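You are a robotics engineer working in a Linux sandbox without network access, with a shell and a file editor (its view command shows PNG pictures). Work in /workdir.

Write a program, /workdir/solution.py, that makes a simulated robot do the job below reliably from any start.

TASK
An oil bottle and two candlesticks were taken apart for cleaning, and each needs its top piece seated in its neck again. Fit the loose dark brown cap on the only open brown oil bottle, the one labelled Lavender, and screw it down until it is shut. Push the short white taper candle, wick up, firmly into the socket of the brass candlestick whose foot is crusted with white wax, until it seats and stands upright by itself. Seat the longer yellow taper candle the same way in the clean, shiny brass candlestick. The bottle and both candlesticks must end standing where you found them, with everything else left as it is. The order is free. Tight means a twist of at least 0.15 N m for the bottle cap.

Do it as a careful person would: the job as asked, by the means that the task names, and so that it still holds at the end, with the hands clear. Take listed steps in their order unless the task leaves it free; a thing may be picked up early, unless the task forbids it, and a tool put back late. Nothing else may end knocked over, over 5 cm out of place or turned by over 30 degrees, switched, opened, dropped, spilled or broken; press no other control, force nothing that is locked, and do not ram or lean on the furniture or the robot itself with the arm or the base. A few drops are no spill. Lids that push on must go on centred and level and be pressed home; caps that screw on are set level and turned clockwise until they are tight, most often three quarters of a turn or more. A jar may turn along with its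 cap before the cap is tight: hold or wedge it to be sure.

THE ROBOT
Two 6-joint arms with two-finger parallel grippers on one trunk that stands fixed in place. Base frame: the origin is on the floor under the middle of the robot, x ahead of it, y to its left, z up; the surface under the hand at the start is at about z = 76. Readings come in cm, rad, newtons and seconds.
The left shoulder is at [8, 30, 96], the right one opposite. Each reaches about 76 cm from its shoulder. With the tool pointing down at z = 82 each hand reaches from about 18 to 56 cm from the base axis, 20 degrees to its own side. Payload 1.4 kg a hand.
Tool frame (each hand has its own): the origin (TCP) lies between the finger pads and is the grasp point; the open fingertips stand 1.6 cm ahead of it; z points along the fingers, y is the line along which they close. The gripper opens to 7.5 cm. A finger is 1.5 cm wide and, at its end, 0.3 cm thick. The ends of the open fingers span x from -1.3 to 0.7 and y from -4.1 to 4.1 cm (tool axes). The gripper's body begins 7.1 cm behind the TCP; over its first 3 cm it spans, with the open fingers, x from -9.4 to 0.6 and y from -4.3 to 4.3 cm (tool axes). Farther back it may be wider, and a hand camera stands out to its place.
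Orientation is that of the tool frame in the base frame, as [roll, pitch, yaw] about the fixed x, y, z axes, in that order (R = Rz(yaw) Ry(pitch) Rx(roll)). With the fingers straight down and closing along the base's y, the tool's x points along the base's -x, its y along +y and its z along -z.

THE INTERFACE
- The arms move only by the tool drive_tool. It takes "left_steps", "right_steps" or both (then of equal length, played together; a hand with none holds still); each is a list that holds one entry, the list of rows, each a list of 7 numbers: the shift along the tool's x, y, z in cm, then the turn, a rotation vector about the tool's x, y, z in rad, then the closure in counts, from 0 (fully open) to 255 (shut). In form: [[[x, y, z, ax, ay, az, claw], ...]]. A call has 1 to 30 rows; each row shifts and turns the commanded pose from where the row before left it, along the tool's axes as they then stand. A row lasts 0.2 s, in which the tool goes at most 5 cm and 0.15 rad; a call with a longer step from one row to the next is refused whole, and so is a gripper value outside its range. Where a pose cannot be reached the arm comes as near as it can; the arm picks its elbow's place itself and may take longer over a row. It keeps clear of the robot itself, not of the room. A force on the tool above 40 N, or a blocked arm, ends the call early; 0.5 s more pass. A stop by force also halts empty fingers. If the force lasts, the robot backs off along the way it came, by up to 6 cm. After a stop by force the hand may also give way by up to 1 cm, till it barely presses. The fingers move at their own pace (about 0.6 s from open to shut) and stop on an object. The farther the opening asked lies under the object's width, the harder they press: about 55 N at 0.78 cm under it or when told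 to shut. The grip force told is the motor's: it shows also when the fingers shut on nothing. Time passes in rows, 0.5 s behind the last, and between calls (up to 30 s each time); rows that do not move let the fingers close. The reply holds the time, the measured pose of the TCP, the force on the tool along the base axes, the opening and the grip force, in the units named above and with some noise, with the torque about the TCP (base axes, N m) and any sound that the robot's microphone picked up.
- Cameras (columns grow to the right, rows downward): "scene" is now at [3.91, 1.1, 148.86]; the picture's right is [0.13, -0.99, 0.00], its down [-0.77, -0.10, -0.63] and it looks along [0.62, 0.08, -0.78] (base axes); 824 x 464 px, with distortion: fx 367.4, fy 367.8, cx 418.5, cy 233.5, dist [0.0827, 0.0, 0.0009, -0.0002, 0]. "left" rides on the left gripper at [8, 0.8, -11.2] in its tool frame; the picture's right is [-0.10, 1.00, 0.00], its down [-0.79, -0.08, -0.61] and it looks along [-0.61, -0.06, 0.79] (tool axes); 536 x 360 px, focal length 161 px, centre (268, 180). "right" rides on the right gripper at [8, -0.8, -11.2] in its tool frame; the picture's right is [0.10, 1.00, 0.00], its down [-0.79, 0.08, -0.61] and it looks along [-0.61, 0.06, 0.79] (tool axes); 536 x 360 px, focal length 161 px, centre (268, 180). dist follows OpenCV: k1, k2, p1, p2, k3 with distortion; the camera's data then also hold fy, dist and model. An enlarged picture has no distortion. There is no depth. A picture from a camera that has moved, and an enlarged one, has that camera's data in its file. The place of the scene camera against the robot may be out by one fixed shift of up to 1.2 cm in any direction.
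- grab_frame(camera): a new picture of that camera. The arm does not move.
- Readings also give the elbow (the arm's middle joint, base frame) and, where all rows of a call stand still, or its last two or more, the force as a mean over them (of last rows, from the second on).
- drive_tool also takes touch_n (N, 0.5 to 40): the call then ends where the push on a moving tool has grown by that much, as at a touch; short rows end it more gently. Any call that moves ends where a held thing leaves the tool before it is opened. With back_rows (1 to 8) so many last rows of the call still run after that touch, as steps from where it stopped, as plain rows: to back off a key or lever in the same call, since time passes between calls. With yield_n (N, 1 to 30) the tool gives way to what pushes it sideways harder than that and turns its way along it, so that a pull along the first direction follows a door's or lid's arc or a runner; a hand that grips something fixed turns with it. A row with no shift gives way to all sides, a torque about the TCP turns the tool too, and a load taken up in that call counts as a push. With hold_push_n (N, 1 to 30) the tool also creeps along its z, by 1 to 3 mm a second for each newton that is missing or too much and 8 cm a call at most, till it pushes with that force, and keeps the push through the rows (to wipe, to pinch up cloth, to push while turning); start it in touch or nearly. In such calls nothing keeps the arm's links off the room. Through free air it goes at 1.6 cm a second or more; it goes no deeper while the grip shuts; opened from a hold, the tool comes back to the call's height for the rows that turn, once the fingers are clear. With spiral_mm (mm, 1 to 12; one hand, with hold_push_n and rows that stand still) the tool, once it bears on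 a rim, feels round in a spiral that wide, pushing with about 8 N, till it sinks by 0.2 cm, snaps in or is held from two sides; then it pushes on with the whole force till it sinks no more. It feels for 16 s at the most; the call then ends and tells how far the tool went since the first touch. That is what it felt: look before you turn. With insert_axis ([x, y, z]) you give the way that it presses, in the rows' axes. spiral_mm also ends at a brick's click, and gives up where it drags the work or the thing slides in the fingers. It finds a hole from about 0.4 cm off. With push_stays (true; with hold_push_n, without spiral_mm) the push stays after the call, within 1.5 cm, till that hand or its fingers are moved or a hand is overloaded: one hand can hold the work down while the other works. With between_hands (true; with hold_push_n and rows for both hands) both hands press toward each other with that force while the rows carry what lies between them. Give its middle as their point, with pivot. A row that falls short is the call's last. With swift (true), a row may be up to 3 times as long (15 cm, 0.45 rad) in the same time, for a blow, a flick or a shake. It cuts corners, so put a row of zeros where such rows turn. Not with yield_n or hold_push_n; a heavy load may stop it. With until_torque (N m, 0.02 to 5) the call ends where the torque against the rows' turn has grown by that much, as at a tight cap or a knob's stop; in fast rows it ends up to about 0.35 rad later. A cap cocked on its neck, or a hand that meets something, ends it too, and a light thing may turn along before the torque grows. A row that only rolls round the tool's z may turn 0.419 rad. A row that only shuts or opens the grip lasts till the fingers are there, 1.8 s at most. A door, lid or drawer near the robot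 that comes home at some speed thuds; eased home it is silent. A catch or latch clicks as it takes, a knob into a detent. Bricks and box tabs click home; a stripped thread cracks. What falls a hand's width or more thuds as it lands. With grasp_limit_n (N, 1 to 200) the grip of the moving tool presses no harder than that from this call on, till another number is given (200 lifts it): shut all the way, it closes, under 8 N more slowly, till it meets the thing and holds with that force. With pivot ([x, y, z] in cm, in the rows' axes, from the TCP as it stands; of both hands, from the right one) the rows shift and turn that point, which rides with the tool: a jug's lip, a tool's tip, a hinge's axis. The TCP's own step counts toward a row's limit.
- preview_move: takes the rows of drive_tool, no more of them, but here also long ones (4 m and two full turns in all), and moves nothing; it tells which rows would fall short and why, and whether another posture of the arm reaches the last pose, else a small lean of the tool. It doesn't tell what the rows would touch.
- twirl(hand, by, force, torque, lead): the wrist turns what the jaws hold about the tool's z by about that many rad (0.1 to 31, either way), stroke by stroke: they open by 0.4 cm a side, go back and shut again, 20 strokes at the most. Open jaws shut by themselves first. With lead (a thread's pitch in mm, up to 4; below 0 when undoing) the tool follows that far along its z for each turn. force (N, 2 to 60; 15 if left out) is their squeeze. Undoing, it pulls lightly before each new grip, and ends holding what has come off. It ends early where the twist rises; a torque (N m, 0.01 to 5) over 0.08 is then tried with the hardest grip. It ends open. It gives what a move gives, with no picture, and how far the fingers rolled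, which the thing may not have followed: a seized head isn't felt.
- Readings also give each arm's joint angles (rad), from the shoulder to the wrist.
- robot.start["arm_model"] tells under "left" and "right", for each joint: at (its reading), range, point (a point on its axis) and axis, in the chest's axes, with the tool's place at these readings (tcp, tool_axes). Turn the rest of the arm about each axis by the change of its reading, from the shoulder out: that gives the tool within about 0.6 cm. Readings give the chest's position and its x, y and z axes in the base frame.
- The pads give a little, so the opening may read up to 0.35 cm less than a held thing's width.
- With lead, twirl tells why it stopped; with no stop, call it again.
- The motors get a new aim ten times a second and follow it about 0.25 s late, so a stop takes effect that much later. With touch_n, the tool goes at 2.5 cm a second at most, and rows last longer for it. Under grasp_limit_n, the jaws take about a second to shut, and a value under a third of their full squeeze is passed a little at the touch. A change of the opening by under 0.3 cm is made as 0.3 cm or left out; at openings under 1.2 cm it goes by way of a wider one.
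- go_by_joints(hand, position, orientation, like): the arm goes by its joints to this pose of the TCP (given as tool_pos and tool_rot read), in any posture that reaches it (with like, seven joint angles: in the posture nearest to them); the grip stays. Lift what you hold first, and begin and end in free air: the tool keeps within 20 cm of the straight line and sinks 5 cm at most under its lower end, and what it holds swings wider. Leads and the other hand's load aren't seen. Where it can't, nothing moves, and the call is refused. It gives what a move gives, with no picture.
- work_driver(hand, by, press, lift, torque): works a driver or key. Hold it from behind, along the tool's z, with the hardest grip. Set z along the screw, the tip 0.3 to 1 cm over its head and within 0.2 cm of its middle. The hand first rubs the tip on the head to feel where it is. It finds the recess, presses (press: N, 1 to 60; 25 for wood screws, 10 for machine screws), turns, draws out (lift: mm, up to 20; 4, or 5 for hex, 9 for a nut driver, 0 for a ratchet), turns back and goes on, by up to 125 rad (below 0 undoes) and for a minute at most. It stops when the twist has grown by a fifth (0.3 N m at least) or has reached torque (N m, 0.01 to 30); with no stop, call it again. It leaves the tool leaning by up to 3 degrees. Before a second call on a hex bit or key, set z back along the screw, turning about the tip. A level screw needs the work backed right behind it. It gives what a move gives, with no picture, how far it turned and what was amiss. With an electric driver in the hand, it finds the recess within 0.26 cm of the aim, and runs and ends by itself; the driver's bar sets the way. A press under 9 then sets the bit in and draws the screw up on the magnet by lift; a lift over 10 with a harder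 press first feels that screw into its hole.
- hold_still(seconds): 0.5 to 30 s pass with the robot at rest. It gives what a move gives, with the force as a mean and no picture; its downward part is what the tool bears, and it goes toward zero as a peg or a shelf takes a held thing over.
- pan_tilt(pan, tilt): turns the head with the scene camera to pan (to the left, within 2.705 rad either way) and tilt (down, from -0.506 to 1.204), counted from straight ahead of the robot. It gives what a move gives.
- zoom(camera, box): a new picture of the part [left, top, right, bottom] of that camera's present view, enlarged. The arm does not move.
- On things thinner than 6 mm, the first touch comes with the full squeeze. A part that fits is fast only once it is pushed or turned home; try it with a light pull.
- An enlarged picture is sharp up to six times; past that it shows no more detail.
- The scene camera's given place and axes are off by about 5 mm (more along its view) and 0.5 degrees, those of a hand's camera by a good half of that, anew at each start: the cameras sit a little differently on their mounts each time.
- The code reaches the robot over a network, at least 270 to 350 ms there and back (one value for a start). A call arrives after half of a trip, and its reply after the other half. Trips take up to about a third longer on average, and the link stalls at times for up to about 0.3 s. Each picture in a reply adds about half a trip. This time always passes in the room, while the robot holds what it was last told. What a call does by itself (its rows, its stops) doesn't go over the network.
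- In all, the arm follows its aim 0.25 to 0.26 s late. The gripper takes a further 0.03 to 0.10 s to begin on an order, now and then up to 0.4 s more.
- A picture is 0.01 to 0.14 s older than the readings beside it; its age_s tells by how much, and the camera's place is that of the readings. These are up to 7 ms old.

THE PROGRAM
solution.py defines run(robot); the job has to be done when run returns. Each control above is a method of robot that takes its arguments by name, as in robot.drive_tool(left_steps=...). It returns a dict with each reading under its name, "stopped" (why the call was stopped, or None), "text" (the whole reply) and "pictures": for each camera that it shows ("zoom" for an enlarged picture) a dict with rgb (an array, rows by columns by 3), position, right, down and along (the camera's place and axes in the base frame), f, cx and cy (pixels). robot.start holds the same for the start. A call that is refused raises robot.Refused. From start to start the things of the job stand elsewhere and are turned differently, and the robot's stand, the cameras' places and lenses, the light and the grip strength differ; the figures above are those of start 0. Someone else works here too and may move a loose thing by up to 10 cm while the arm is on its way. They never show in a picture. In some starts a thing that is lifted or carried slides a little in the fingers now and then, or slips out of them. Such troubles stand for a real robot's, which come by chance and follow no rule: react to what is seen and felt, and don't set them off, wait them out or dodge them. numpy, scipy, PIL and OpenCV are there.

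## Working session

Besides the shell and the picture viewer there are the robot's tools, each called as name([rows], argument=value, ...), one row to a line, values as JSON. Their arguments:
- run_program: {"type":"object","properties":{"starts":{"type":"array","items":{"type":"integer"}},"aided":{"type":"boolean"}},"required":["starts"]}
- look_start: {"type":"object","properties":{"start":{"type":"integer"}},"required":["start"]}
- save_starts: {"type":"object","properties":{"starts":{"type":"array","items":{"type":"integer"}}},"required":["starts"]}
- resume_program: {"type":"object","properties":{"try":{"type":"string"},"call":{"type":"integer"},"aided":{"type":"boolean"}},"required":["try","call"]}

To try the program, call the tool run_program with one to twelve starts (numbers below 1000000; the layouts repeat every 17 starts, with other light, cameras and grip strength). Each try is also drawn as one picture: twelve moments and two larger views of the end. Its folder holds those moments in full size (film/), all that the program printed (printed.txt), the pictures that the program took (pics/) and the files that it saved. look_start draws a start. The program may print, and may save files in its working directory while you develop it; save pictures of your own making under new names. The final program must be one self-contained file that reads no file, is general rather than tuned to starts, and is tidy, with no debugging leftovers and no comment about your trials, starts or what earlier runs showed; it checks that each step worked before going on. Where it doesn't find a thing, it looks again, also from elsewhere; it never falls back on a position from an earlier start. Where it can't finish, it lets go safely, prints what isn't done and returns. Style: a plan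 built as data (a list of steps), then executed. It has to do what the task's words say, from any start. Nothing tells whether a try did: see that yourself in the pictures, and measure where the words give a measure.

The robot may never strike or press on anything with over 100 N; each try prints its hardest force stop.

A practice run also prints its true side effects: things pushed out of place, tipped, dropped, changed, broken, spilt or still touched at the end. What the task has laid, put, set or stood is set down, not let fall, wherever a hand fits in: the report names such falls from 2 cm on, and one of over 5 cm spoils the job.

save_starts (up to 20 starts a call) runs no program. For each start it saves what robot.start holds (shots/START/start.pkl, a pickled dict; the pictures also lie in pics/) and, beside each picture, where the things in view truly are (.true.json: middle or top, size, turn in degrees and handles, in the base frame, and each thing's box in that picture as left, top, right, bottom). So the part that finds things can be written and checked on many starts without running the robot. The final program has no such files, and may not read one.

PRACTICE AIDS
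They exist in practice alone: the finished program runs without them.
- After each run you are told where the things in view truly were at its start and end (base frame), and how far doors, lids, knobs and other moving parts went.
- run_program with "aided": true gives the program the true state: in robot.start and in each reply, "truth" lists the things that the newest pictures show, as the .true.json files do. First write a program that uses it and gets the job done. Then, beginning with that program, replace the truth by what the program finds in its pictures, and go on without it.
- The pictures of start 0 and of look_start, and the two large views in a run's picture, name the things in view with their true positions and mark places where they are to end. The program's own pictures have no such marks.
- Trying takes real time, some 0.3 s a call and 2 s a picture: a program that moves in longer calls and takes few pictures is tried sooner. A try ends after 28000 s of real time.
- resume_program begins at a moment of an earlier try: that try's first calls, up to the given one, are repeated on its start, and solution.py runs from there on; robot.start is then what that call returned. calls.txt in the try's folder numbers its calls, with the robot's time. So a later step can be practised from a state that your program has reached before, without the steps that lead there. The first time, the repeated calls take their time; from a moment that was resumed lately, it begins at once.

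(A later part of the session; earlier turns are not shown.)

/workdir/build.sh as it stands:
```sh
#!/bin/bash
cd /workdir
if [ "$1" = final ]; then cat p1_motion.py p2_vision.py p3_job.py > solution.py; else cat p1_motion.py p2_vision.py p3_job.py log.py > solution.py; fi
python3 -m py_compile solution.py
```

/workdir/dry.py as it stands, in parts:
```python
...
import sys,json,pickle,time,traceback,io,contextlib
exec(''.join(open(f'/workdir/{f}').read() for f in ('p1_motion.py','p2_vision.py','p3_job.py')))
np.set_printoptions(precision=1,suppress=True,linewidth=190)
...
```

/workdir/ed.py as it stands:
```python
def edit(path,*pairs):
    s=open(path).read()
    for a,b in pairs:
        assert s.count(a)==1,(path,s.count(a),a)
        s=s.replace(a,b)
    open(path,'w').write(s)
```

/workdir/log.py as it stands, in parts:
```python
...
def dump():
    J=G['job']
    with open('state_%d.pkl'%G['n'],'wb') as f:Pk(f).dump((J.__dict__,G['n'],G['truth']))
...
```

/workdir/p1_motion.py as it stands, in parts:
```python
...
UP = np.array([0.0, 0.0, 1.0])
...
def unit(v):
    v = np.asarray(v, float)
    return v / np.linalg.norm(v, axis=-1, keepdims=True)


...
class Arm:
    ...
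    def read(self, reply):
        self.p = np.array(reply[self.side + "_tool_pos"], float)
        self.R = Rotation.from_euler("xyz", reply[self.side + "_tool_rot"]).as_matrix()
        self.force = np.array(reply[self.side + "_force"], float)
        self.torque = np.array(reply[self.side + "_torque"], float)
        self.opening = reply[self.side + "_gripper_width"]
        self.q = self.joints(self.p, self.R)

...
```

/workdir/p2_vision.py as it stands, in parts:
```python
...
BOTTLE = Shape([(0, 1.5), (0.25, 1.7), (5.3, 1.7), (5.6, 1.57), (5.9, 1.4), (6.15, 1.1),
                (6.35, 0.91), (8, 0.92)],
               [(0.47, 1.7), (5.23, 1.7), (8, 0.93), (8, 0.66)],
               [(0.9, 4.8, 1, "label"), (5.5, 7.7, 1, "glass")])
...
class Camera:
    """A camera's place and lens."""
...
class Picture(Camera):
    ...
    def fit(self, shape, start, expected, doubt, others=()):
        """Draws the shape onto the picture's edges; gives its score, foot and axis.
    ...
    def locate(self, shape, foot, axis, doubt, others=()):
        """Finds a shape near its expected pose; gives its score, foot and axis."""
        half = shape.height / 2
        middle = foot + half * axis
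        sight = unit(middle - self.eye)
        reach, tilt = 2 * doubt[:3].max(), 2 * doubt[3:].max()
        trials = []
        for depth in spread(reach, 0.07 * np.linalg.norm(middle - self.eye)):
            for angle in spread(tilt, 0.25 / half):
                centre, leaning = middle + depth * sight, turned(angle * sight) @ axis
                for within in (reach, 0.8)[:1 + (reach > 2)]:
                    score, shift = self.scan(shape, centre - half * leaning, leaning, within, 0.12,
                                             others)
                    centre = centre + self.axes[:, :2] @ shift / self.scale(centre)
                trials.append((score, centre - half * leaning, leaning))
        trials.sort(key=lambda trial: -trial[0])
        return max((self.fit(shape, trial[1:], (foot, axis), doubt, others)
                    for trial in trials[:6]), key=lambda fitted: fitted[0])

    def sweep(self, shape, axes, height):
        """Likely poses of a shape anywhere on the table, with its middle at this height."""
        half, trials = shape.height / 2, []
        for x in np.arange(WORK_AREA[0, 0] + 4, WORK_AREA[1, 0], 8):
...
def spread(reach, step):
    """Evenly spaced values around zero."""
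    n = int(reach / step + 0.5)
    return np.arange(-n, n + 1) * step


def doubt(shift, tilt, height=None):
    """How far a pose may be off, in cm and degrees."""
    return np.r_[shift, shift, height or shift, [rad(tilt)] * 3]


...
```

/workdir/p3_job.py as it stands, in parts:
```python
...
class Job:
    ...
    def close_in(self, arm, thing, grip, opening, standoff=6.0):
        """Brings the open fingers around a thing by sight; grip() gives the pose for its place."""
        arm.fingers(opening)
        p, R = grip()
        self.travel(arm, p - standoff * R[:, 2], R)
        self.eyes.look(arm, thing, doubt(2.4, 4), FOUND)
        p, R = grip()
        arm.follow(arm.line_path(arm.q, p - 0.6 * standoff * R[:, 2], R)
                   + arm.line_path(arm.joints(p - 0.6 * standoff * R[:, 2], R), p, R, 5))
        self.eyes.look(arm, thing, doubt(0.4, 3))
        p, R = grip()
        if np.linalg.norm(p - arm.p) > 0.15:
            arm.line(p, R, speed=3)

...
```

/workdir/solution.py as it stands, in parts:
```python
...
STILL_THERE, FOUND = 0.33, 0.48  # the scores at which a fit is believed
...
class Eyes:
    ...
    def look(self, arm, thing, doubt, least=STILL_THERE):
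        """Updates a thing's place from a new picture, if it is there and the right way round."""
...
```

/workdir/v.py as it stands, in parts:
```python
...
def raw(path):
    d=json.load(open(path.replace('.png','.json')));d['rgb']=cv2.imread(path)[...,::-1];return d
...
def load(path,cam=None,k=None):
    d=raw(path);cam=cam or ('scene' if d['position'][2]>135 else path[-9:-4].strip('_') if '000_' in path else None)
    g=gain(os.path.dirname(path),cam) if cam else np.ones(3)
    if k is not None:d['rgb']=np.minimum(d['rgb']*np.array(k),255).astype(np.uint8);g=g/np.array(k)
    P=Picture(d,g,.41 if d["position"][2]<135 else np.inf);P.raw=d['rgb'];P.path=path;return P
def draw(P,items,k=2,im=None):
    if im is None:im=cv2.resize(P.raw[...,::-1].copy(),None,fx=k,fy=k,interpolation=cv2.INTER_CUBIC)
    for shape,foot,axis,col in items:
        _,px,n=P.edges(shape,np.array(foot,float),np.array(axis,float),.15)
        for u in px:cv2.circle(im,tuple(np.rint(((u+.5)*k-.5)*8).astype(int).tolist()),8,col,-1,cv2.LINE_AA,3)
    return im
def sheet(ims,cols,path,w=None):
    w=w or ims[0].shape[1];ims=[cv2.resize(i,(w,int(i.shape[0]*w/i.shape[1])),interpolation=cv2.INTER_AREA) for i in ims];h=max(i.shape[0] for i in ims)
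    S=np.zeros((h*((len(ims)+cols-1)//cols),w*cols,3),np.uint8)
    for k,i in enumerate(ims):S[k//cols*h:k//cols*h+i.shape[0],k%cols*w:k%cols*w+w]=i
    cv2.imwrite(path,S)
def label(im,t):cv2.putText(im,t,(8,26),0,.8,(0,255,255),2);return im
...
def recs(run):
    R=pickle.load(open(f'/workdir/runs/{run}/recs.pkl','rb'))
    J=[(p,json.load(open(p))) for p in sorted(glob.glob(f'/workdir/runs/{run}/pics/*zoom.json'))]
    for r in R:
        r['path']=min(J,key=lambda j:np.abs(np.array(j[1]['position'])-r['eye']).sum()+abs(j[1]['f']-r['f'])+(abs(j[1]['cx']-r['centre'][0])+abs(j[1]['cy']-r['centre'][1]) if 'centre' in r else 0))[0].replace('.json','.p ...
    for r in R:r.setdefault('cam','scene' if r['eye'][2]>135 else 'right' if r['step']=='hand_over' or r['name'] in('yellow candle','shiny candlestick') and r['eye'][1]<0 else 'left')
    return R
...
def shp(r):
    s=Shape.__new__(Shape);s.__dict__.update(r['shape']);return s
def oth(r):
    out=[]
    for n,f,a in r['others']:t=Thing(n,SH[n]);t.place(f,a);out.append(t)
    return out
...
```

View /workdir/view/end.png

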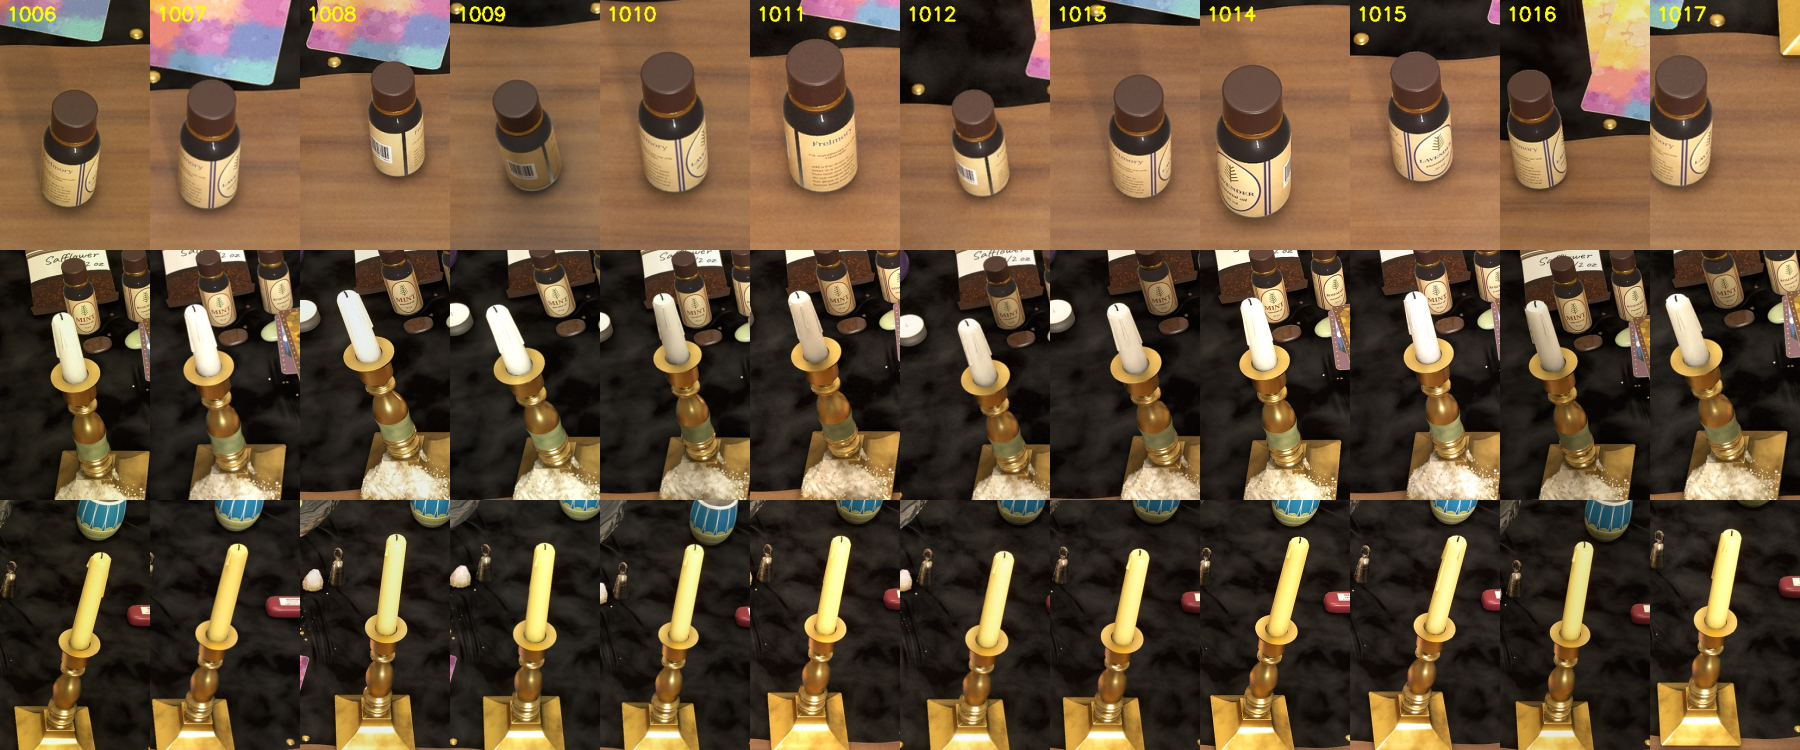

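```bash
cd /workdir && python3 - <<'E'
import cv2,glob,json,numpy as np
from v import sheet,label
d='runs/044_start71008/pics/'
fs=[d+n for n in('036_zoom.png','039_zoom.png','049_zoom.png')]+sorted(glob.glob(d+'05*_zoom.png'))[:1]
sheet([label(cv2.imread(f),f[-12:-9]) for f in fs],4,'view/h.png',400)
for f in fs:
    j=json.load(open(f[:-4]+'.json'));print(f[-12:],np.round(j['position'],2),np.round(j['along'],3),round(j['f']),j.get('age_s'))
E
sed -n 24,34p runs/044_start71009/calls.txt | tr '\n' ';'
```

```text
036_zoom.png [26.83 -0.72 82.2 ] [0.35 0.75 0.56] 384 0.045
039_zoom.png [32.13  6.27 87.61] [0.33 0.77 0.56] 507 0.042
049_zoom.png [26.44 -0.52 81.94] [0.36 0.75 0.56] 386 0.043
052_zoom.png [31.01  4.74 83.35] [0.31 0.72 0.62] 491 0.046
24 54.8 s drive_tool;25 61.7 s drive_tool;26 62.8 s drive_tool;27 63.1 s zoom;28 66.9 s drive_tool;29 67.2 s zoom;30 68.8 s drive_tool;31 70.2 s drive_tool;32 71.5 s drive_tool;33 74.0 s drive_tool;34 79.1 s drive_tool;
```

View /workdir/view/h.png

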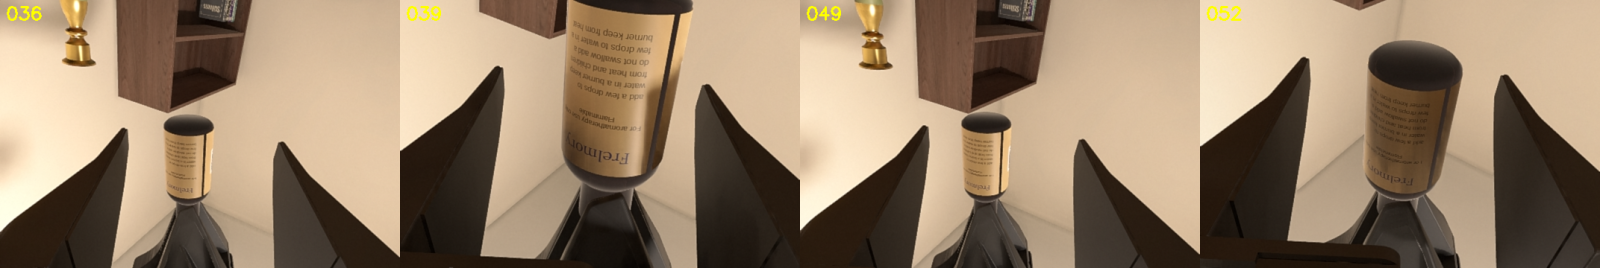

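```bash
cd /workdir && sed -n 1,22p v.py | cut -c1-220; python3 - <<'E'
import glob,pickle,numpy as np
np.set_printoptions(precision=2,suppress=True)
# how far did first looks at a HELD thing move the estimate in the logged runs?
import re,collections
M=collections.defaultdict(list)
for f in glob.glob('runs/0[34]*_start*/printed.txt'):
    step=None;first=False
    for l in open(f):
        if l.startswith('--'):step=l.split()[1];first=True
        m=re.match(r'   #\d+ (.{13}) ([\d.-]+) mid \[(.*?)\] moved \[(.*?)\]',l)
        if m and first and step in('hand_over','take_back'):
            M[step].append([float(m[2]),*map(float,m[4].split())]);first=False
for k,v in M.items():
    v=np.array(v);print(k,len(v),'min',v.min(0),'mean',v.mean(0),'max',v.max(0),'largest',np.sort(np.linalg.norm(v[:,1:],axis=1))[-5:])
E
```

```text
# offline helpers for the vision
import json,time,glob,os,sys
exec(open('/workdir/p1_motion.py').read()+open('/workdir/p2_vision.py').read())
np.set_printoptions(precision=2,suppress=True,linewidth=190)
GAINS={}
def raw(path):
    d=json.load(open(path.replace('.png','.json')));d['rgb']=cv2.imread(path)[...,::-1];return d
def gain(folder,cam):
    if (folder,cam) not in GAINS:
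        d=raw(f'{folder}/000_{cam}.png');GAINS[folder,cam]=Camera(d).balance(d['rgb']).astype(np.float32)
    return GAINS[folder,cam]
def load(path,cam=None,k=None):
    d=raw(path);cam=cam or ('scene' if d['position'][2]>135 else path[-9:-4].strip('_') if '000_' in path else None)
    g=gain(os.path.dirname(path),cam) if cam else np.ones(3)
    if k is not None:d['rgb']=np.minimum(d['rgb']*np.array(k),255).astype(np.uint8);g=g/np.array(k)
    P=Picture(d,g,.41 if d["position"][2]<135 else np.inf);P.raw=d['rgb'];P.path=path;return P
def draw(P,items,k=2,im=None):
    if im is None:im=cv2.resize(P.raw[...,::-1].copy(),None,fx=k,fy=k,interpolation=cv2.INTER_CUBIC)
    for shape,foot,axis,col in items:
        _,px,n=P.edges(shape,np.array(foot,float),np.array(axis,float),.15)
        for u in px:cv2.circle(im,tuple(np.rint(((u+.5)*k-.5)*8).astype(int).tolist()),8,col,-1,cv2.LINE_AA,3)
    return im
hand_over 43 min [ 0.56 -1.33 -1.29 -3.55] mean [ 0.65  0.28 -0.15 -0.25] max [0.78 2.28 1.97 2.33] largest [3.12 3.49 3.56 3.85 3.98]
take_back 44 min [ 0.64 -0.37 -0.18 -0.36] mean [ 0.72  0.04  0.04 -0.01] max [0.8  0.28 0.24 0.32] largest [0.35 0.39 0.46 0.51 0.53]
```

```bash
cd /workdir && python3 - <<'E'
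import glob,re,numpy as np
np.set_printoptions(precision=2,suppress=True)
R=[]
for f in sorted(glob.glob('runs/0[34]*_start*/printed.txt')):
    step=None;cur=[]
    for l in open(f):
        if l.startswith('--'):
            if len(cur)>=2:R.append((f.split('/')[1],cur[0],cur[1]))
            step=l.split()[1];cur=[]
        m=re.match(r'   #\d+ (.{13}) ([\d.-]+) mid \[(.*?)\] moved \[(.*?)\]',l)
        if m and step=='hand_over':cur.append(np.array([float(m[2]),*map(float,m[4].split())]))
R.sort(key=lambda r:-np.linalg.norm(r[1][1:]))
for n,a,b in R[:9]:print(n,a,b)
T=np.array([a[1:]+b[1:] for n,a,b in R]);print('total',T.min(0),T.mean(0),T.max(0),T.std(0))
print('second: scores',np.sort([b[0] for n,a,b in R])[:5],'largest moves',np.sort([np.linalg.norm(b[1:]) for n,a,b in R])[-5:])
E
cat > t9.py <<'E'
from v import *
d='runs/044_start71008/pics/'
ims=[]
for n in ('036','049'):
    P=load(d+n+'_zoom.png','right');foot=np.array([35.4,16.4,88.]);res=[]
    for db in (doubt(2.4,4),doubt(1.6,4)):
        s,f,a=P.locate(BOTTLE,foot,UP,db);print(n,db[0],round(s,2),f-foot,a);res.append((f,a))
    ims.append(draw(P,[(BOTTLE,*res[0],(0,0,255)),(BOTTLE,*res[1],(0,255,0))],2)[200:700,330:730])
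sheet(ims,2,'view/h.png',360)
E
python3 t9.py
```

```text
031_start15 [ 0.68  2.28 -0.15 -3.26] [0.65 0.18 0.15 0.65]
038_start202 [ 0.61  1.48 -0.18 -3.55] [0.69 0.16 0.36 0.76]
041_start304 [ 0.61  2.   -0.17 -2.94] [0.74 0.04 0.16 0.67]
031_start100 [ 0.58  1.65  0.36 -3.05] [0.68 0.09 0.2  0.72]
041_start308 [ 0.66  1.76 -1.01 -2.37] [0.59 0.38 0.08 0.42]
034_start109 [ 0.58 -0.2   1.97  2.33] [ 0.56 -0.59 -0.29 -0.52]
038_start240 [ 0.62  1.75 -0.84 -1.58] [0.67 0.26 0.14 0.54]
038_start217 [ 0.64 -1.12  1.18  1.82] [ 0.7   0.05  0.   -0.17]
034_start101 [ 0.73 -0.71 -1.1   2.05] [0.68 0.15 0.23 0.04]
total [-1.25 -1.2  -2.79] [ 0.37 -0.03 -0.07] [2.46 1.68 2.19] [0.98 0.61 1.29]
second: scores [0.56 0.59 0.65 0.65 0.66] largest moves [0.69 0.75 0.76 0.84 0.86]
036 2.4 0.7 [ 0.29 -1.57  2.  ] [-0.1  -0.02  1.  ]
036 1.6 0.73 [ 0.36 -1.46  2.07] [-0.1  -0.02  0.99]
049 2.4 0.74 [ 0.46 -1.26  1.78] [-0.08 -0.03  1.  ]
049 1.6 0.74 [ 0.46 -1.27  1.77] [-0.08 -0.03  1.  ]
```

View /workdir/view/h.png

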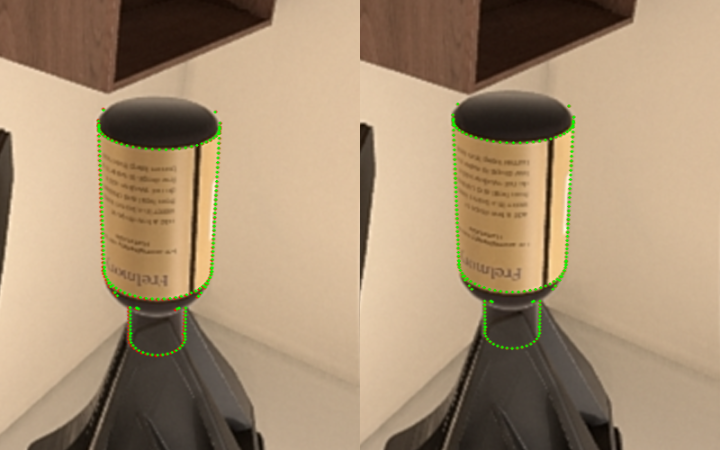

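```bash
cd /workdir && cat > t9.py <<'E'
from v import *
d='runs/044_start71008/pics/'
c0=Camera(raw(d+'000_right.png'));p0=np.array([39.79,-30.01,88.43]);R0=Rotation.from_euler('xyz',[3.136,0.003,-3.14]).as_matrix()
def tcp(P):
    R=P.axes@(R0.T@c0.axes).T;return P.eye-R@((c0.eye-p0)@R0),R
for n in ('036','039','049','052'):
    p,R=tcp(load(d+n+'_zoom.png','right'));print(n,p,'z',R[:,2],'-x',-R[:,0],'implied grip point',p+(7.5 if n in('036','049') else .5)*R[:,2])
P=load(d+'036_zoom.png','right');p,R=tcp(P);rng=np.random.default_rng(0);out=[]
for k in range(16):
    ax=unit(UP+rng.normal(0,.02,3));foot=p+7.5*R[:,2]-1.5*UP+rng.normal(0,.25,3)
    s,f,a=P.locate(BOTTLE,foot,ax,doubt(2.4,4));print(round(s,2),foot,'->',f,a);out.append((s,f,a))
s,f,a=min(out,key=lambda o:o[0]);s2,f2,a2=max(out,key=lambda o:o[0])
cv2.imwrite('view/h.png',cv2.resize(draw(P,[(BOTTLE,f,a,(0,0,255)),(BOTTLE,f2,a2,(0,255,0))],2)[250:700,330:730],None,fx=.8,fy=.8))
E
python3 t9.py
```

```text
036 [31.97  9.98 89.55] z [ 0.49  0.87 -0.06] -x [0.02 0.06 1.  ] implied grip point [35.62 16.51 89.08]
039 [36.94 17.16 94.92] z [ 0.49  0.87 -0.06] -x [-0.02  0.09  1.  ] implied grip point [37.18 17.59 94.88]
049 [31.78 10.13 89.22] z [ 0.49  0.87 -0.07] -x [0.04 0.06 1.  ] implied grip point [35.44 16.66 88.7 ]
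052 [35.62 15.02 91.6 ] z [0.49 0.87 0.02] -x [-0.05  0.01  1.  ] implied grip point [35.86 15.46 91.6 ]
0.73 [35.65 16.38 87.67] -> [35.77 14.95 90.08] [-0.1  -0.02  0.99]
0.73 [35.31 16.36 87.59] -> [35.71 14.85 90.  ] [-0.1  -0.01  1.  ]
0.73 [35.44 16.38 87.5 ] -> [35.82 15.03 90.14] [-0.11 -0.03  0.99]
0.65 [35.96 16.35 87.67] -> [37.29 17.35 93.3 ] [-0.04  0.08  1.  ]
0.72 [35.39 16.4  87.63] -> [35.74 14.91 90.05] [-0.1  -0.01  0.99]
0.74 [35.76 16.57 87.67] -> [35.8  15.   90.11] [-0.11 -0.02  0.99]
0.73 [36.   16.2  87.96] -> [35.79 14.98 90.1 ] [-0.11 -0.02  0.99]
0.73 [35.54 16.88 88.07] -> [35.73 14.9  90.03] [-0.1  -0.01  1.  ]
0.66 [35.32 16.51 87.74] -> [37.26 17.31 93.25] [-0.03  0.09  1.  ]
0.73 [35.8  16.22 87.41] -> [35.79 14.98 90.1 ] [-0.11 -0.02  0.99]
0.72 [35.5  16.6  87.51] -> [35.8  15.   90.12] [-0.11 -0.03  0.99]
0.72 [35.07 16.53 87.75] -> [35.7  14.84 89.99] [-0.09 -0.    1.  ]
0.73 [35.29 16.35 87.81] -> [35.76 14.94 90.07] [-0.1  -0.02  0.99]
0.67 [35.46 16.42 87.31] -> [37.28 17.32 93.27] [-0.03  0.09  1.  ]
0.73 [35.95 16.33 88.  ] -> [35.79 14.99 90.1 ] [-0.1  -0.02  0.99]
0.72 [35.44 16.58 87.84] -> [35.74 14.91 90.04] [-0.1  -0.01  1.  ]
```

```bash
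cd /workdir; cat reval.py; grep -n "def recs" -A10 v.py; grep -n "def shp" -A8 v.py; ls runs/*/recs.pkl | wc -l
```

```text
# re-run locate on the recorded looks with the present code
from v import *
from collections import defaultdict
from multiprocessing import Pool
def one(run):
    out=[];cache={}
    for r in recs(run):
        s,f,a=r['out'];T=r['true'];sh=shp(r);d=r['doubt'].copy()
        if r['cam']=='scene' and d[0]==1:d=ON_TABLE
        if r['cam']!='scene' and d[0] in(1.2,1.3,1.8):d[:3]=2 if d[0]==1.2 else 2.4
        if d[0]<2:continue
        if r['path'] not in cache:cache={r['path']:load(r['path'],r['cam'])}
        P=cache[r['path']];t=time.process_time();s2,f2,a2=P.locate(sh,r['foot'],r['axis'],d,oth(r));t=time.process_time()-t
        h=(sh.sides[0]+min(sh.sides[1],sh.height))/2
        out.append(dict(run=run,n=r['n'],name=r['name'],step=r['step'],cam=r['cam'],d=d[0],s=s,s2=s2,dp=f2+h*a2-f-h*a,t=t,err=np.linalg.norm(f2+a2*sh.height/2-T['centre']) if T else -1))
    return out
if __name__=='__main__':
    cv2.setNumThreads(1)
    with Pool(2) as p:O=sum(p.map(one,sorted(os.path.basename(p) for p in glob.glob('runs/03[14]_*'))),[])
    pickle.dump(O,open('reval.pkl','wb'))
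51:def recs(run):
52-    R=pickle.load(open(f'/workdir/runs/{run}/recs.pkl','rb'))
53-    J=[(p,json.load(open(p))) for p in sorted(glob.glob(f'/workdir/runs/{run}/pics/*zoom.json'))]
54-    for r in R:
55-        r['path']=min(J,key=lambda j:np.abs(np.array(j[1]['position'])-r['eye']).sum()+abs(j[1]['f']-r['f'])+(abs(j[1]['cx']-r['centre'][0])+abs(j[1]['cy']-r['centre'][1]) if 'centre' in r else 0))[0].replace('.json','.png')
56-    for r in R:r.setdefault('cam','scene' if r['eye'][2]>135 else 'right' if r['step']=='hand_over' or r['name'] in('yellow candle','shiny candlestick') and r['eye'][1]<0 else 'left')
57-    return R
58-def showrecs(run,ns,out,cols=3,w=536):
59-    R=recs(run);ims=[]
60-    for n in ns:
61-        rs=[r for r in R if r['n']==n]
67:def shp(r):
68-    s=Shape.__new__(Shape);s.__dict__.update(r['shape']);return s
69-def oth(r):
70-    out=[]
71-    for n,f,a in r['others']:t=Thing(n,SH[n]);t.place(f,a);out.append(t)
72-    return out
73-def crop(P,r,im,k=2,m=2.5,lo=0,hi=None,size=300):
74-    s,f,a=r['out'];hi=hi or SH[r['name']].height;px=P.project(np.array([f+lo*a,f+hi*a]))*k;c=px.mean(0);h=np.abs(px[0]-px[1]).max()/2+m*P.scale(f)*k
75-    M=np.array([[size/2/h,0,size/2-c[0]*size/2/h],[0,size/2/h,size/2-c[1]*size/2/h]]);return cv2.warpAffine(im,M,(size,size),flags=cv2.INTER_AREA)
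61
```

```bash
cd /workdir && cp p2_vision.py old/p2_044.py && python3 - <<'E'
from ed import edit
edit('p2_vision.py',
('''        trials = []
        for depth in spread(reach, 0.07 * np.linalg.norm(middle - self.eye)):
            for angle''','''        leaders, followers = [], []  # the best trial at each distance, and the others
        for depth in spread(reach, 0.07 * np.linalg.norm(middle - self.eye)):
            trials = []
            for angle'''),
('''        trials.sort(key=lambda trial: -trial[0])
        return max((self.fit(shape, trial[1:], (foot, axis), doubt, others)
                    for trial in trials[:6]), key=lambda fitted: fitted[0])
''','''            trials.sort(key=lambda trial: -trial[0])
            leaders += trials[:1]
            followers += trials[1:]
        followers.sort(key=lambda trial: -trial[0])
        return max((self.fit(shape, trial[1:], (foot, axis), doubt, others)
                    for trial in leaders + followers[:5]), key=lambda fitted: fitted[0])
'''))
E
python3 t9.py | tail -16 | cut -c1-5,27-50 | tr '\n' ';'
cat > reval3.py <<'E'
# old against new locate, on recorded first looks, from jittered priors
from v import *
from multiprocessing import Pool
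OLD={};exec(open('p1_motion.py').read()+open('old/p2_044.py').read(),OLD);old=OLD['Picture'].locate
def one(run):
    out=[];rng=np.random.default_rng(1);R=recs(run)
    for k,r in enumerate(R):
        d=r['doubt']
        if r['cam']=='scene' or not(d[0]>=.7):continue
        P=load(r['path'],r['cam']);sh=shp(r);h=(sh.sides[0]+min(sh.sides[1],sh.height))/2;s,f,a=r['out']
        for j in range(5 if r['step']=='hand_over' else 1):
            foot=r['foot']+rng.normal(0,.1*d[0],3);ax=unit(r['axis']+rng.normal(0,.015,3))
            t=time.process_time();s1,f1,a1=old(P,sh,foot,ax,d,oth(r));t1=time.process_time();s2,f2,a2=P.locate(sh,foot,ax,d,oth(r));t2=time.process_time()
            sight=unit(f+h*a-P.eye)
            out.append(dict(run=run,n=r['n'],name=r['name'],step=r['step'],d=d[0],s=s,s1=s1,s2=s2,t1=t1-t,t2=t2-t1,e1=np.linalg.norm(f1+h*a1-f-h*a),e2=np.linalg.norm(f2+h*a2-f-h*a),
                 z0=(f+h*a-r['foot']-h*r['axis'])@sight,z1=(f1+h*a1-r['foot']-h*r['axis'])@sight,z2=(f2+h*a2-r['foot']-h*r['axis'])@sight,diff=np.linalg.norm(f2+h*a2-f1-h*a1)))
    return out
if __name__=='__main__':
    cv2.setNumThreads(1)
    with Pool(2) as p:O=sum(p.map(one,sorted(os.path.basename(p) for p in glob.glob('runs/038_*')+glob.glob('runs/041_*'))),[])
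    pickle.dump(O,open('reval.pkl','wb'))
E
grep -n "^import\|^from" v.py; (time python3 reval3.py) 2>&1 | tail -4
```

```text
0.73 > [35.77 14.95 90.08] [-;0.73 > [35.71 14.85 90.  ] [-;0.74 > [35.82 15.03 90.14] [-;0.73 > [35.74 14.9  90.04] [-;0.72 > [35.74 14.91 90.05] [-;0.74 > [35.8  15.   90.12] [-;0.73 > [35.79 14.98 90.1 ] [-;0.73 > [35.73 14.88 90.03] [-;0.73 > [35.67 14.79 89.96] [-;0.73 > [35.79 14.98 90.1 ] [-;0.72 > [35.8  15.   90.12] [-;0.73 > [35.68 14.8  89.97] [-;0.73 > [35.76 14.94 90.07] [-;0.69 > [35.59 14.63 89.86] [-;0.73 > [35.78 14.97 90.09] [-;0.72 > [35.74 14.91 90.04] [-;2:import json,time,glob,os,sys
49:import pickle

real	8m4.130s
user	15m47.758s
sys	0m1.111s
```

```bash
cd /workdir && python3 - <<'E'
import pickle,numpy as np,collections
O=pickle.load(open('reval.pkl','rb'));G=collections.defaultdict(list)
for o in O:G[o['step'],o['name'][:6],o['d']].append(o)
for k,v in G.items():
    v=[o for o in v if o['s']>.45];A=lambda n:np.array([o[n] for o in v])
    print(k,len(v),'t %.1f>%.1f'%(A('t1').mean(),A('t2').mean()),'min score %.2f>%.2f'%(A('s1').min(),A('s2').min()),'depth rms %.2f>%.2f max %.1f>%.1f'%(A('z1').std(),A('z2').std(),abs(A('z1')).max(),abs(A('z2')).max()),'changed',(A('diff')>.6).sum())
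print()
for o in O:
    if o['diff']>.8:print(o['run'][4:],o['step'],o['name'][:6],'score rec %.2f old %.2f new %.2f depth rec %.1f old %.1f new %.1f'%(o['s'],o['s1'],o['s2'],o['z0'],o['z1'],o['z2']))
E
```

```text
('search', 'oil bo', np.float64(2.4)) 25 t 1.1>1.3 min score 0.65>0.65 depth rms 0.75>0.75 max 1.7>1.7 changed 0
('hand_over', 'oil bo', np.float64(2.4)) 115 t 1.0>1.2 min score 0.52>0.52 depth rms 1.19>1.27 max 5.5>5.5 changed 2
('lift_cap', 'cap', np.float64(2.4)) 23 t 0.8>1.0 min score 0.71>0.71 depth rms 0.78>0.78 max 2.1>2.1 changed 0
('fit_cap', 'cap', np.float64(0.7)) 24 t 0.4>0.4 min score 0.58>0.58 depth rms 0.13>0.14 max 0.3>0.3 changed 0
('fit_cap', 'oil bo', np.float64(2.0)) 24 t 1.0>1.2 min score 0.53>0.54 depth rms 0.16>0.15 max 0.5>0.5 changed 0
('screw_cap', 'cap', np.float64(0.7)) 71 t 0.4>0.4 min score 0.66>0.66 depth rms 0.21>0.21 max 0.8>0.8 changed 0
('take_back', 'cap', np.float64(2.4)) 23 t 0.9>1.2 min score 0.64>0.64 depth rms 0.07>0.07 max 0.2>0.2 changed 0
('turn_candle', 'white ', np.float64(2.4)) 27 t 0.9>1.0 min score 0.71>0.71 depth rms 0.64>0.67 max 1.4>1.4 changed 0
('lift_candle', 'white ', np.float64(2.4)) 26 t 0.9>1.0 min score 0.86>0.86 depth rms 0.54>0.54 max 1.4>1.4 changed 0
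('seat_candle', 'white ', np.float64(0.7)) 24 t 0.4>0.4 min score 0.58>0.58 depth rms 0.10>0.10 max 0.3>0.3 changed 0
('seat_candle', 'waxy c', np.float64(2.0)) 23 t 1.1>1.2 min score 0.64>0.64 depth rms 0.86>0.84 max 1.7>1.7 changed 0
('turn_candle', 'yellow', np.float64(2.4)) 23 t 1.6>1.7 min score 0.71>0.71 depth rms 0.57>0.55 max 1.2>1.2 changed 0
('lift_candle', 'yellow', np.float64(2.4)) 23 t 1.5>1.7 min score 0.68>0.68 depth rms 0.42>0.42 max 1.2>1.2 changed 0
('seat_candle', 'yellow', np.float64(0.7)) 23 t 0.4>0.4 min score 0.50>0.50 depth rms 0.09>0.09 max 0.3>0.3 changed 0
('seat_candle', 'shiny ', np.float64(2.0)) 23 t 1.0>1.2 min score 0.57>0.57 depth rms 0.89>0.89 max 1.8>1.8 changed 0

start109 hand_over oil bo score rec 0.67 old 0.62 new 0.67 depth rec 0.7 old 2.2 new 0.6
start202 turn_candle white  score rec 0.12 old 0.09 new 0.12 depth rec -4.7 old -2.4 new -4.6
start303 hand_over oil bo score rec 0.57 old 0.58 new 0.59 depth rec 0.4 old 0.3 new 5.4
```

```bash
cd /workdir && python3 - <<'E'
from ed import edit
edit('p2_vision.py',
('''        return max((self.fit(shape, trial[1:], (foot, axis), doubt, others)
                    for trial in leaders + followers[:5]), key=lambda fitted: fitted[0])
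''','''        fits = [self.fit(shape, trial[1:], (foot, axis), doubt, others)
                for trial in leaders + followers[:5]]
        # A stripe can pass for the outline of a farther thing, so a change of distance costs.
        return max(((score - 2.5 * ((at + half * along - middle) @ sight / distance) ** 2,
                     at, along) for score, at, along in fits), key=lambda fitted: fitted[0])
'''),
("        sight = unit(middle - self.eye)\n","        sight, distance = unit(middle - self.eye), np.linalg.norm(middle - self.eye)\n"),
("spread(reach, 0.07 * np.linalg.norm(middle - self.eye))","spread(reach, 0.07 * distance)"))
E
cat > t10.py <<'E'
from v import *
import collections
P=load('runs/044_start71008/pics/039_zoom.png','right')
print('bad close look',P.locate(BOTTLE,np.array([37.28,17.32,93.27]),unit([-.03,.09,1]),doubt(.4,3)))
G=collections.defaultdict(list)
for f in glob.glob('runs/03[148]_*/recs.pkl')+glob.glob('runs/041_*/recs.pkl'):
    for r in pickle.load(open(f,'rb')):
        if r['doubt'][0]==.4:G[r['step'],r['name']].append(r['out'][0])
for k,v in G.items():print(k,len(v),np.sort(v)[:5])
E
python3 t10.py
sed -i "s/if r\['cam'\]=='scene' or not(d\[0\]>=.7):continue/if r['cam']=='scene' or d[0]<2:continue/; s/range(5 if r\['step'\]=='hand_over' else 1)/range(6 if r['step']=='hand_over' else r['step']!='take_back')/" reval3.py; (time python3 reval3.py) 2>&1 | grep real
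python3 - <<'E'
import pickle,numpy as np,collections
O=pickle.load(open('reval.pkl','rb'));G=collections.defaultdict(list)
for o in O:G[o['step'],o['name'][:6]].append(o)
for k,v in G.items():
    v=[o for o in v if o['s']>.45];A=lambda n:np.array([o[n] for o in v])
    print(*k,len(v),'min score %.2f>%.2f'%(A('s1').min(),A('s2').min()),'depth rms %.2f>%.2f max %.1f>%.1f'%(A('z1').std(),A('z2').std(),abs(A('z1')).max(),abs(A('z2')).max()))
for o in O:
    if o['diff']>.8 and o['s']>.3 or o['s']>.48>o['s2']:print(o['run'][4:],o['step'],o['name'][:6],'score rec %.2f old %.2f new %.2f depth rec %.1f old %.1f new %.1f'%(o['s'],o['s1'],o['s2'],o['z0'],o['z1'],o['z2']))
E
```

```text
bad close look (np.float64(0.49897193189168165), array([37.  , 17.61, 92.45]), array([-0.06,  0.07,  1.  ]))
('search', 'oil bottle') 50 [0.62 0.66 0.67 0.68 0.68]
('hand_over', 'oil bottle') 43 [0.56 0.59 0.65 0.65 0.66]
('lift_cap', 'cap') 43 [0.73 0.76 0.77 0.77 0.78]
('take_back', 'cap') 43 [0.59 0.59 0.6  0.6  0.64]
('turn_candle', 'white candle') 45 [0.   0.01 0.52 0.58 0.6 ]
('lift_candle', 'white candle') 46 [0.66 0.73 0.74 0.75 0.76]
('turn_candle', 'yellow candle') 44 [-0.01  0.01  0.61  0.63  0.69]
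('lift_candle', 'yellow candle') 53 [0.37 0.38 0.38 0.39 0.4 ]
real	6m35.735s
search oil bo 25 min score 0.65>0.65 depth rms 0.75>0.75 max 1.7>1.7
hand_over oil bo 138 min score 0.52>0.50 depth rms 1.11>0.58 max 5.5>1.5
lift_cap cap 23 min score 0.68>0.68 depth rms 0.80>0.78 max 2.1>2.1
fit_cap oil bo 24 min score 0.53>0.54 depth rms 0.16>0.15 max 0.5>0.5
turn_candle white  27 min score 0.72>0.72 depth rms 0.68>0.61 max 1.4>1.3
lift_candle white  26 min score 0.86>0.85 depth rms 0.54>0.54 max 1.4>1.4
seat_candle waxy c 23 min score 0.64>0.64 depth rms 0.87>0.86 max 1.7>1.7
turn_candle yellow 23 min score 0.71>0.71 depth rms 0.57>0.57 max 1.2>1.2
lift_candle yellow 23 min score 0.69>0.68 depth rms 0.42>0.42 max 1.1>1.1
seat_candle shiny  23 min score 0.57>0.57 depth rms 0.89>0.89 max 1.8>1.8
start109 hand_over oil bo score rec 0.67 old 0.62 new 0.66 depth rec 0.7 old 2.2 new 0.6
start302 hand_over oil bo score rec 0.56 old 0.52 new 0.50 depth rec 0.9 old 5.3 new 0.7
start302 hand_over oil bo score rec 0.56 old 0.53 new 0.51 depth rec 0.9 old 5.2 new 0.6
start303 hand_over oil bo score rec 0.57 old 0.60 new 0.56 depth rec 0.4 old 5.4 new 0.3
start303 hand_over oil bo score rec 0.57 old 0.61 new 0.57 depth rec 0.4 old 5.5 new 0.3
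start305 hand_over oil bo score rec 0.73 old 0.69 new 0.68 depth rec 0.2 old 2.4 new 0.1
```

```bash
cd /workdir && python3 - <<'E'
from ed import edit
edit('p3_job.py',
("        self.eyes.look(arm, thing, doubt(2.4, 4), FOUND)\n","        self.eyes.look(arm, thing, doubt(2.4, 4), STILL_THERE if thing.holder else FOUND)\n"))
E
cat > t10.py <<'E'
from v import *
out=[]
for f in sorted(glob.glob('runs/03[148]_*/recs.pkl')+glob.glob('runs/041_*/recs.pkl')):
    run=f.split('/')[1]
    if any(r['doubt'][0]==.4 and r['step']=='lift_candle' and r['out'][0]<.6 for r in pickle.load(open(f,'rb'))):
        for r in recs(run):
            if r['doubt'][0]==.4 and r['step']=='lift_candle' and r['out'][0]<.6:
                P=load(r['path'],r['cam']);print(run,r['name'][:6],'then %.2f now %.2f'%(r['out'][0],P.locate(shp(r),r['foot'],r['axis'],r['doubt'])[0]))
E
python3 t10.py; ./build.sh final; awk 'length>100' solution.py; python3 dry.py | grep -c ok; ./build.sh final; grep -n "def locate" -A27 solution.py
```

```text
031_start100 yellow then 0.45 now 0.54
031_start11 yellow then 0.40 now 0.54
031_start11 yellow then 0.40 now 0.54
031_start12 yellow then 0.44 now 0.54
031_start12 yellow then 0.46 now 0.60
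031_start13 yellow then 0.46 now 0.61
031_start14 yellow then 0.48 now 0.65
031_start15 yellow then 0.40 now 0.49
031_start16 yellow then 0.39 now 0.47
031_start16 yellow then 0.38 now 0.48
031_start16 yellow then 0.38 now 0.49
031_start16 yellow then 0.37 now 0.48
031_start22 yellow then 0.43 now 0.51
034_start101 yellow then 0.49 now 0.51
034_start102 yellow then 0.47 now 0.49
034_start103 yellow then 0.53 now 0.63
034_start104 yellow then 0.55 now 0.55
034_start106 yellow then 0.45 now 0.47
034_start109 yellow then 0.48 now 0.57
034_start109 yellow then 0.45 now 0.54
034_start109 yellow then 0.46 now 0.54
034_start109 yellow then 0.46 now 0.53
034_start109 yellow then 0.45 now 0.52
034_start111 yellow then 0.53 now 0.55
034_start112 yellow then 0.56 now 0.65
038_start103 yellow then 0.52 now 0.52
038_start104 yellow then 0.55 now 0.55
038_start109 yellow then 0.55 now 0.55
038_start201 yellow then 0.53 now 0.53
038_start202 yellow then 0.56 now 0.56
038_start217 yellow then 0.47 now 0.47
038_start240 yellow then 0.53 now 0.53
041_start300 yellow then 0.51 now 0.51
041_start301 yellow then 0.51 now 0.51
041_start302 yellow then 0.53 now 0.53
041_start304 yellow then 0.56 now 0.56
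041_start305 yellow then 0.50 now 0.50
041_start307 yellow then 0.54 now 0.54
041_start308 yellow then 0.55 now 0.55
041_start310 yellow then 0.58 now 0.58
17
635:    def locate(self, shape, foot, axis, doubt, others=()):
636-        """Finds a shape near its expected pose; gives its score, foot and axis."""
637-        half = shape.height / 2
638-        middle = foot + half * axis
639-        sight, distance = unit(middle - self.eye), np.linalg.norm(middle - self.eye)
640-        reach, tilt = 2 * doubt[:3].max(), 2 * doubt[3:].max()
641-        leaders, followers = [], []  # the best trial at each distance, and the others
642-        for depth in spread(reach, 0.07 * distance):
643-            trials = []
644-            for angle in spread(tilt, 0.25 / half):
645-                centre, leaning = middle + depth * sight, turned(angle * sight) @ axis
646-                for within in (reach, 0.8)[:1 + (reach > 2)]:
647-                    score, shift = self.scan(shape, centre - half * leaning, leaning, within, 0.12,
648-                                             others)
649-                    centre = centre + self.axes[:, :2] @ shift / self.scale(centre)
650-                trials.append((score, centre - half * leaning, leaning))
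651-            trials.sort(key=lambda trial: -trial[0])
652-            leaders += trials[:1]
653-            followers += trials[1:]
654-        followers.sort(key=lambda trial: -trial[0])
655-        fits = [self.fit(shape, trial[1:], (foot, axis), doubt, others)
656-                for trial in leaders + followers[:5]]
657-        # A stripe can pass for the outline of a farther thing, so a change of distance costs.
658-        return max(((score - 2.5 * ((at + half * along - middle) @ sight / distance) ** 2,
659-                     at, along) for score, at, along in fits), key=lambda fitted: fitted[0])
660-
661-    def sweep(self, shape, axes, height):
662-        """Likely poses of a shape anywhere on the table, with its middle at this height."""
```

```bash
cd /workdir && md5sum solution.py && grep -c "development logging" solution.py
```

```text
e1643a5481e03e7a98f801eb009d01d9  solution.py
0
```

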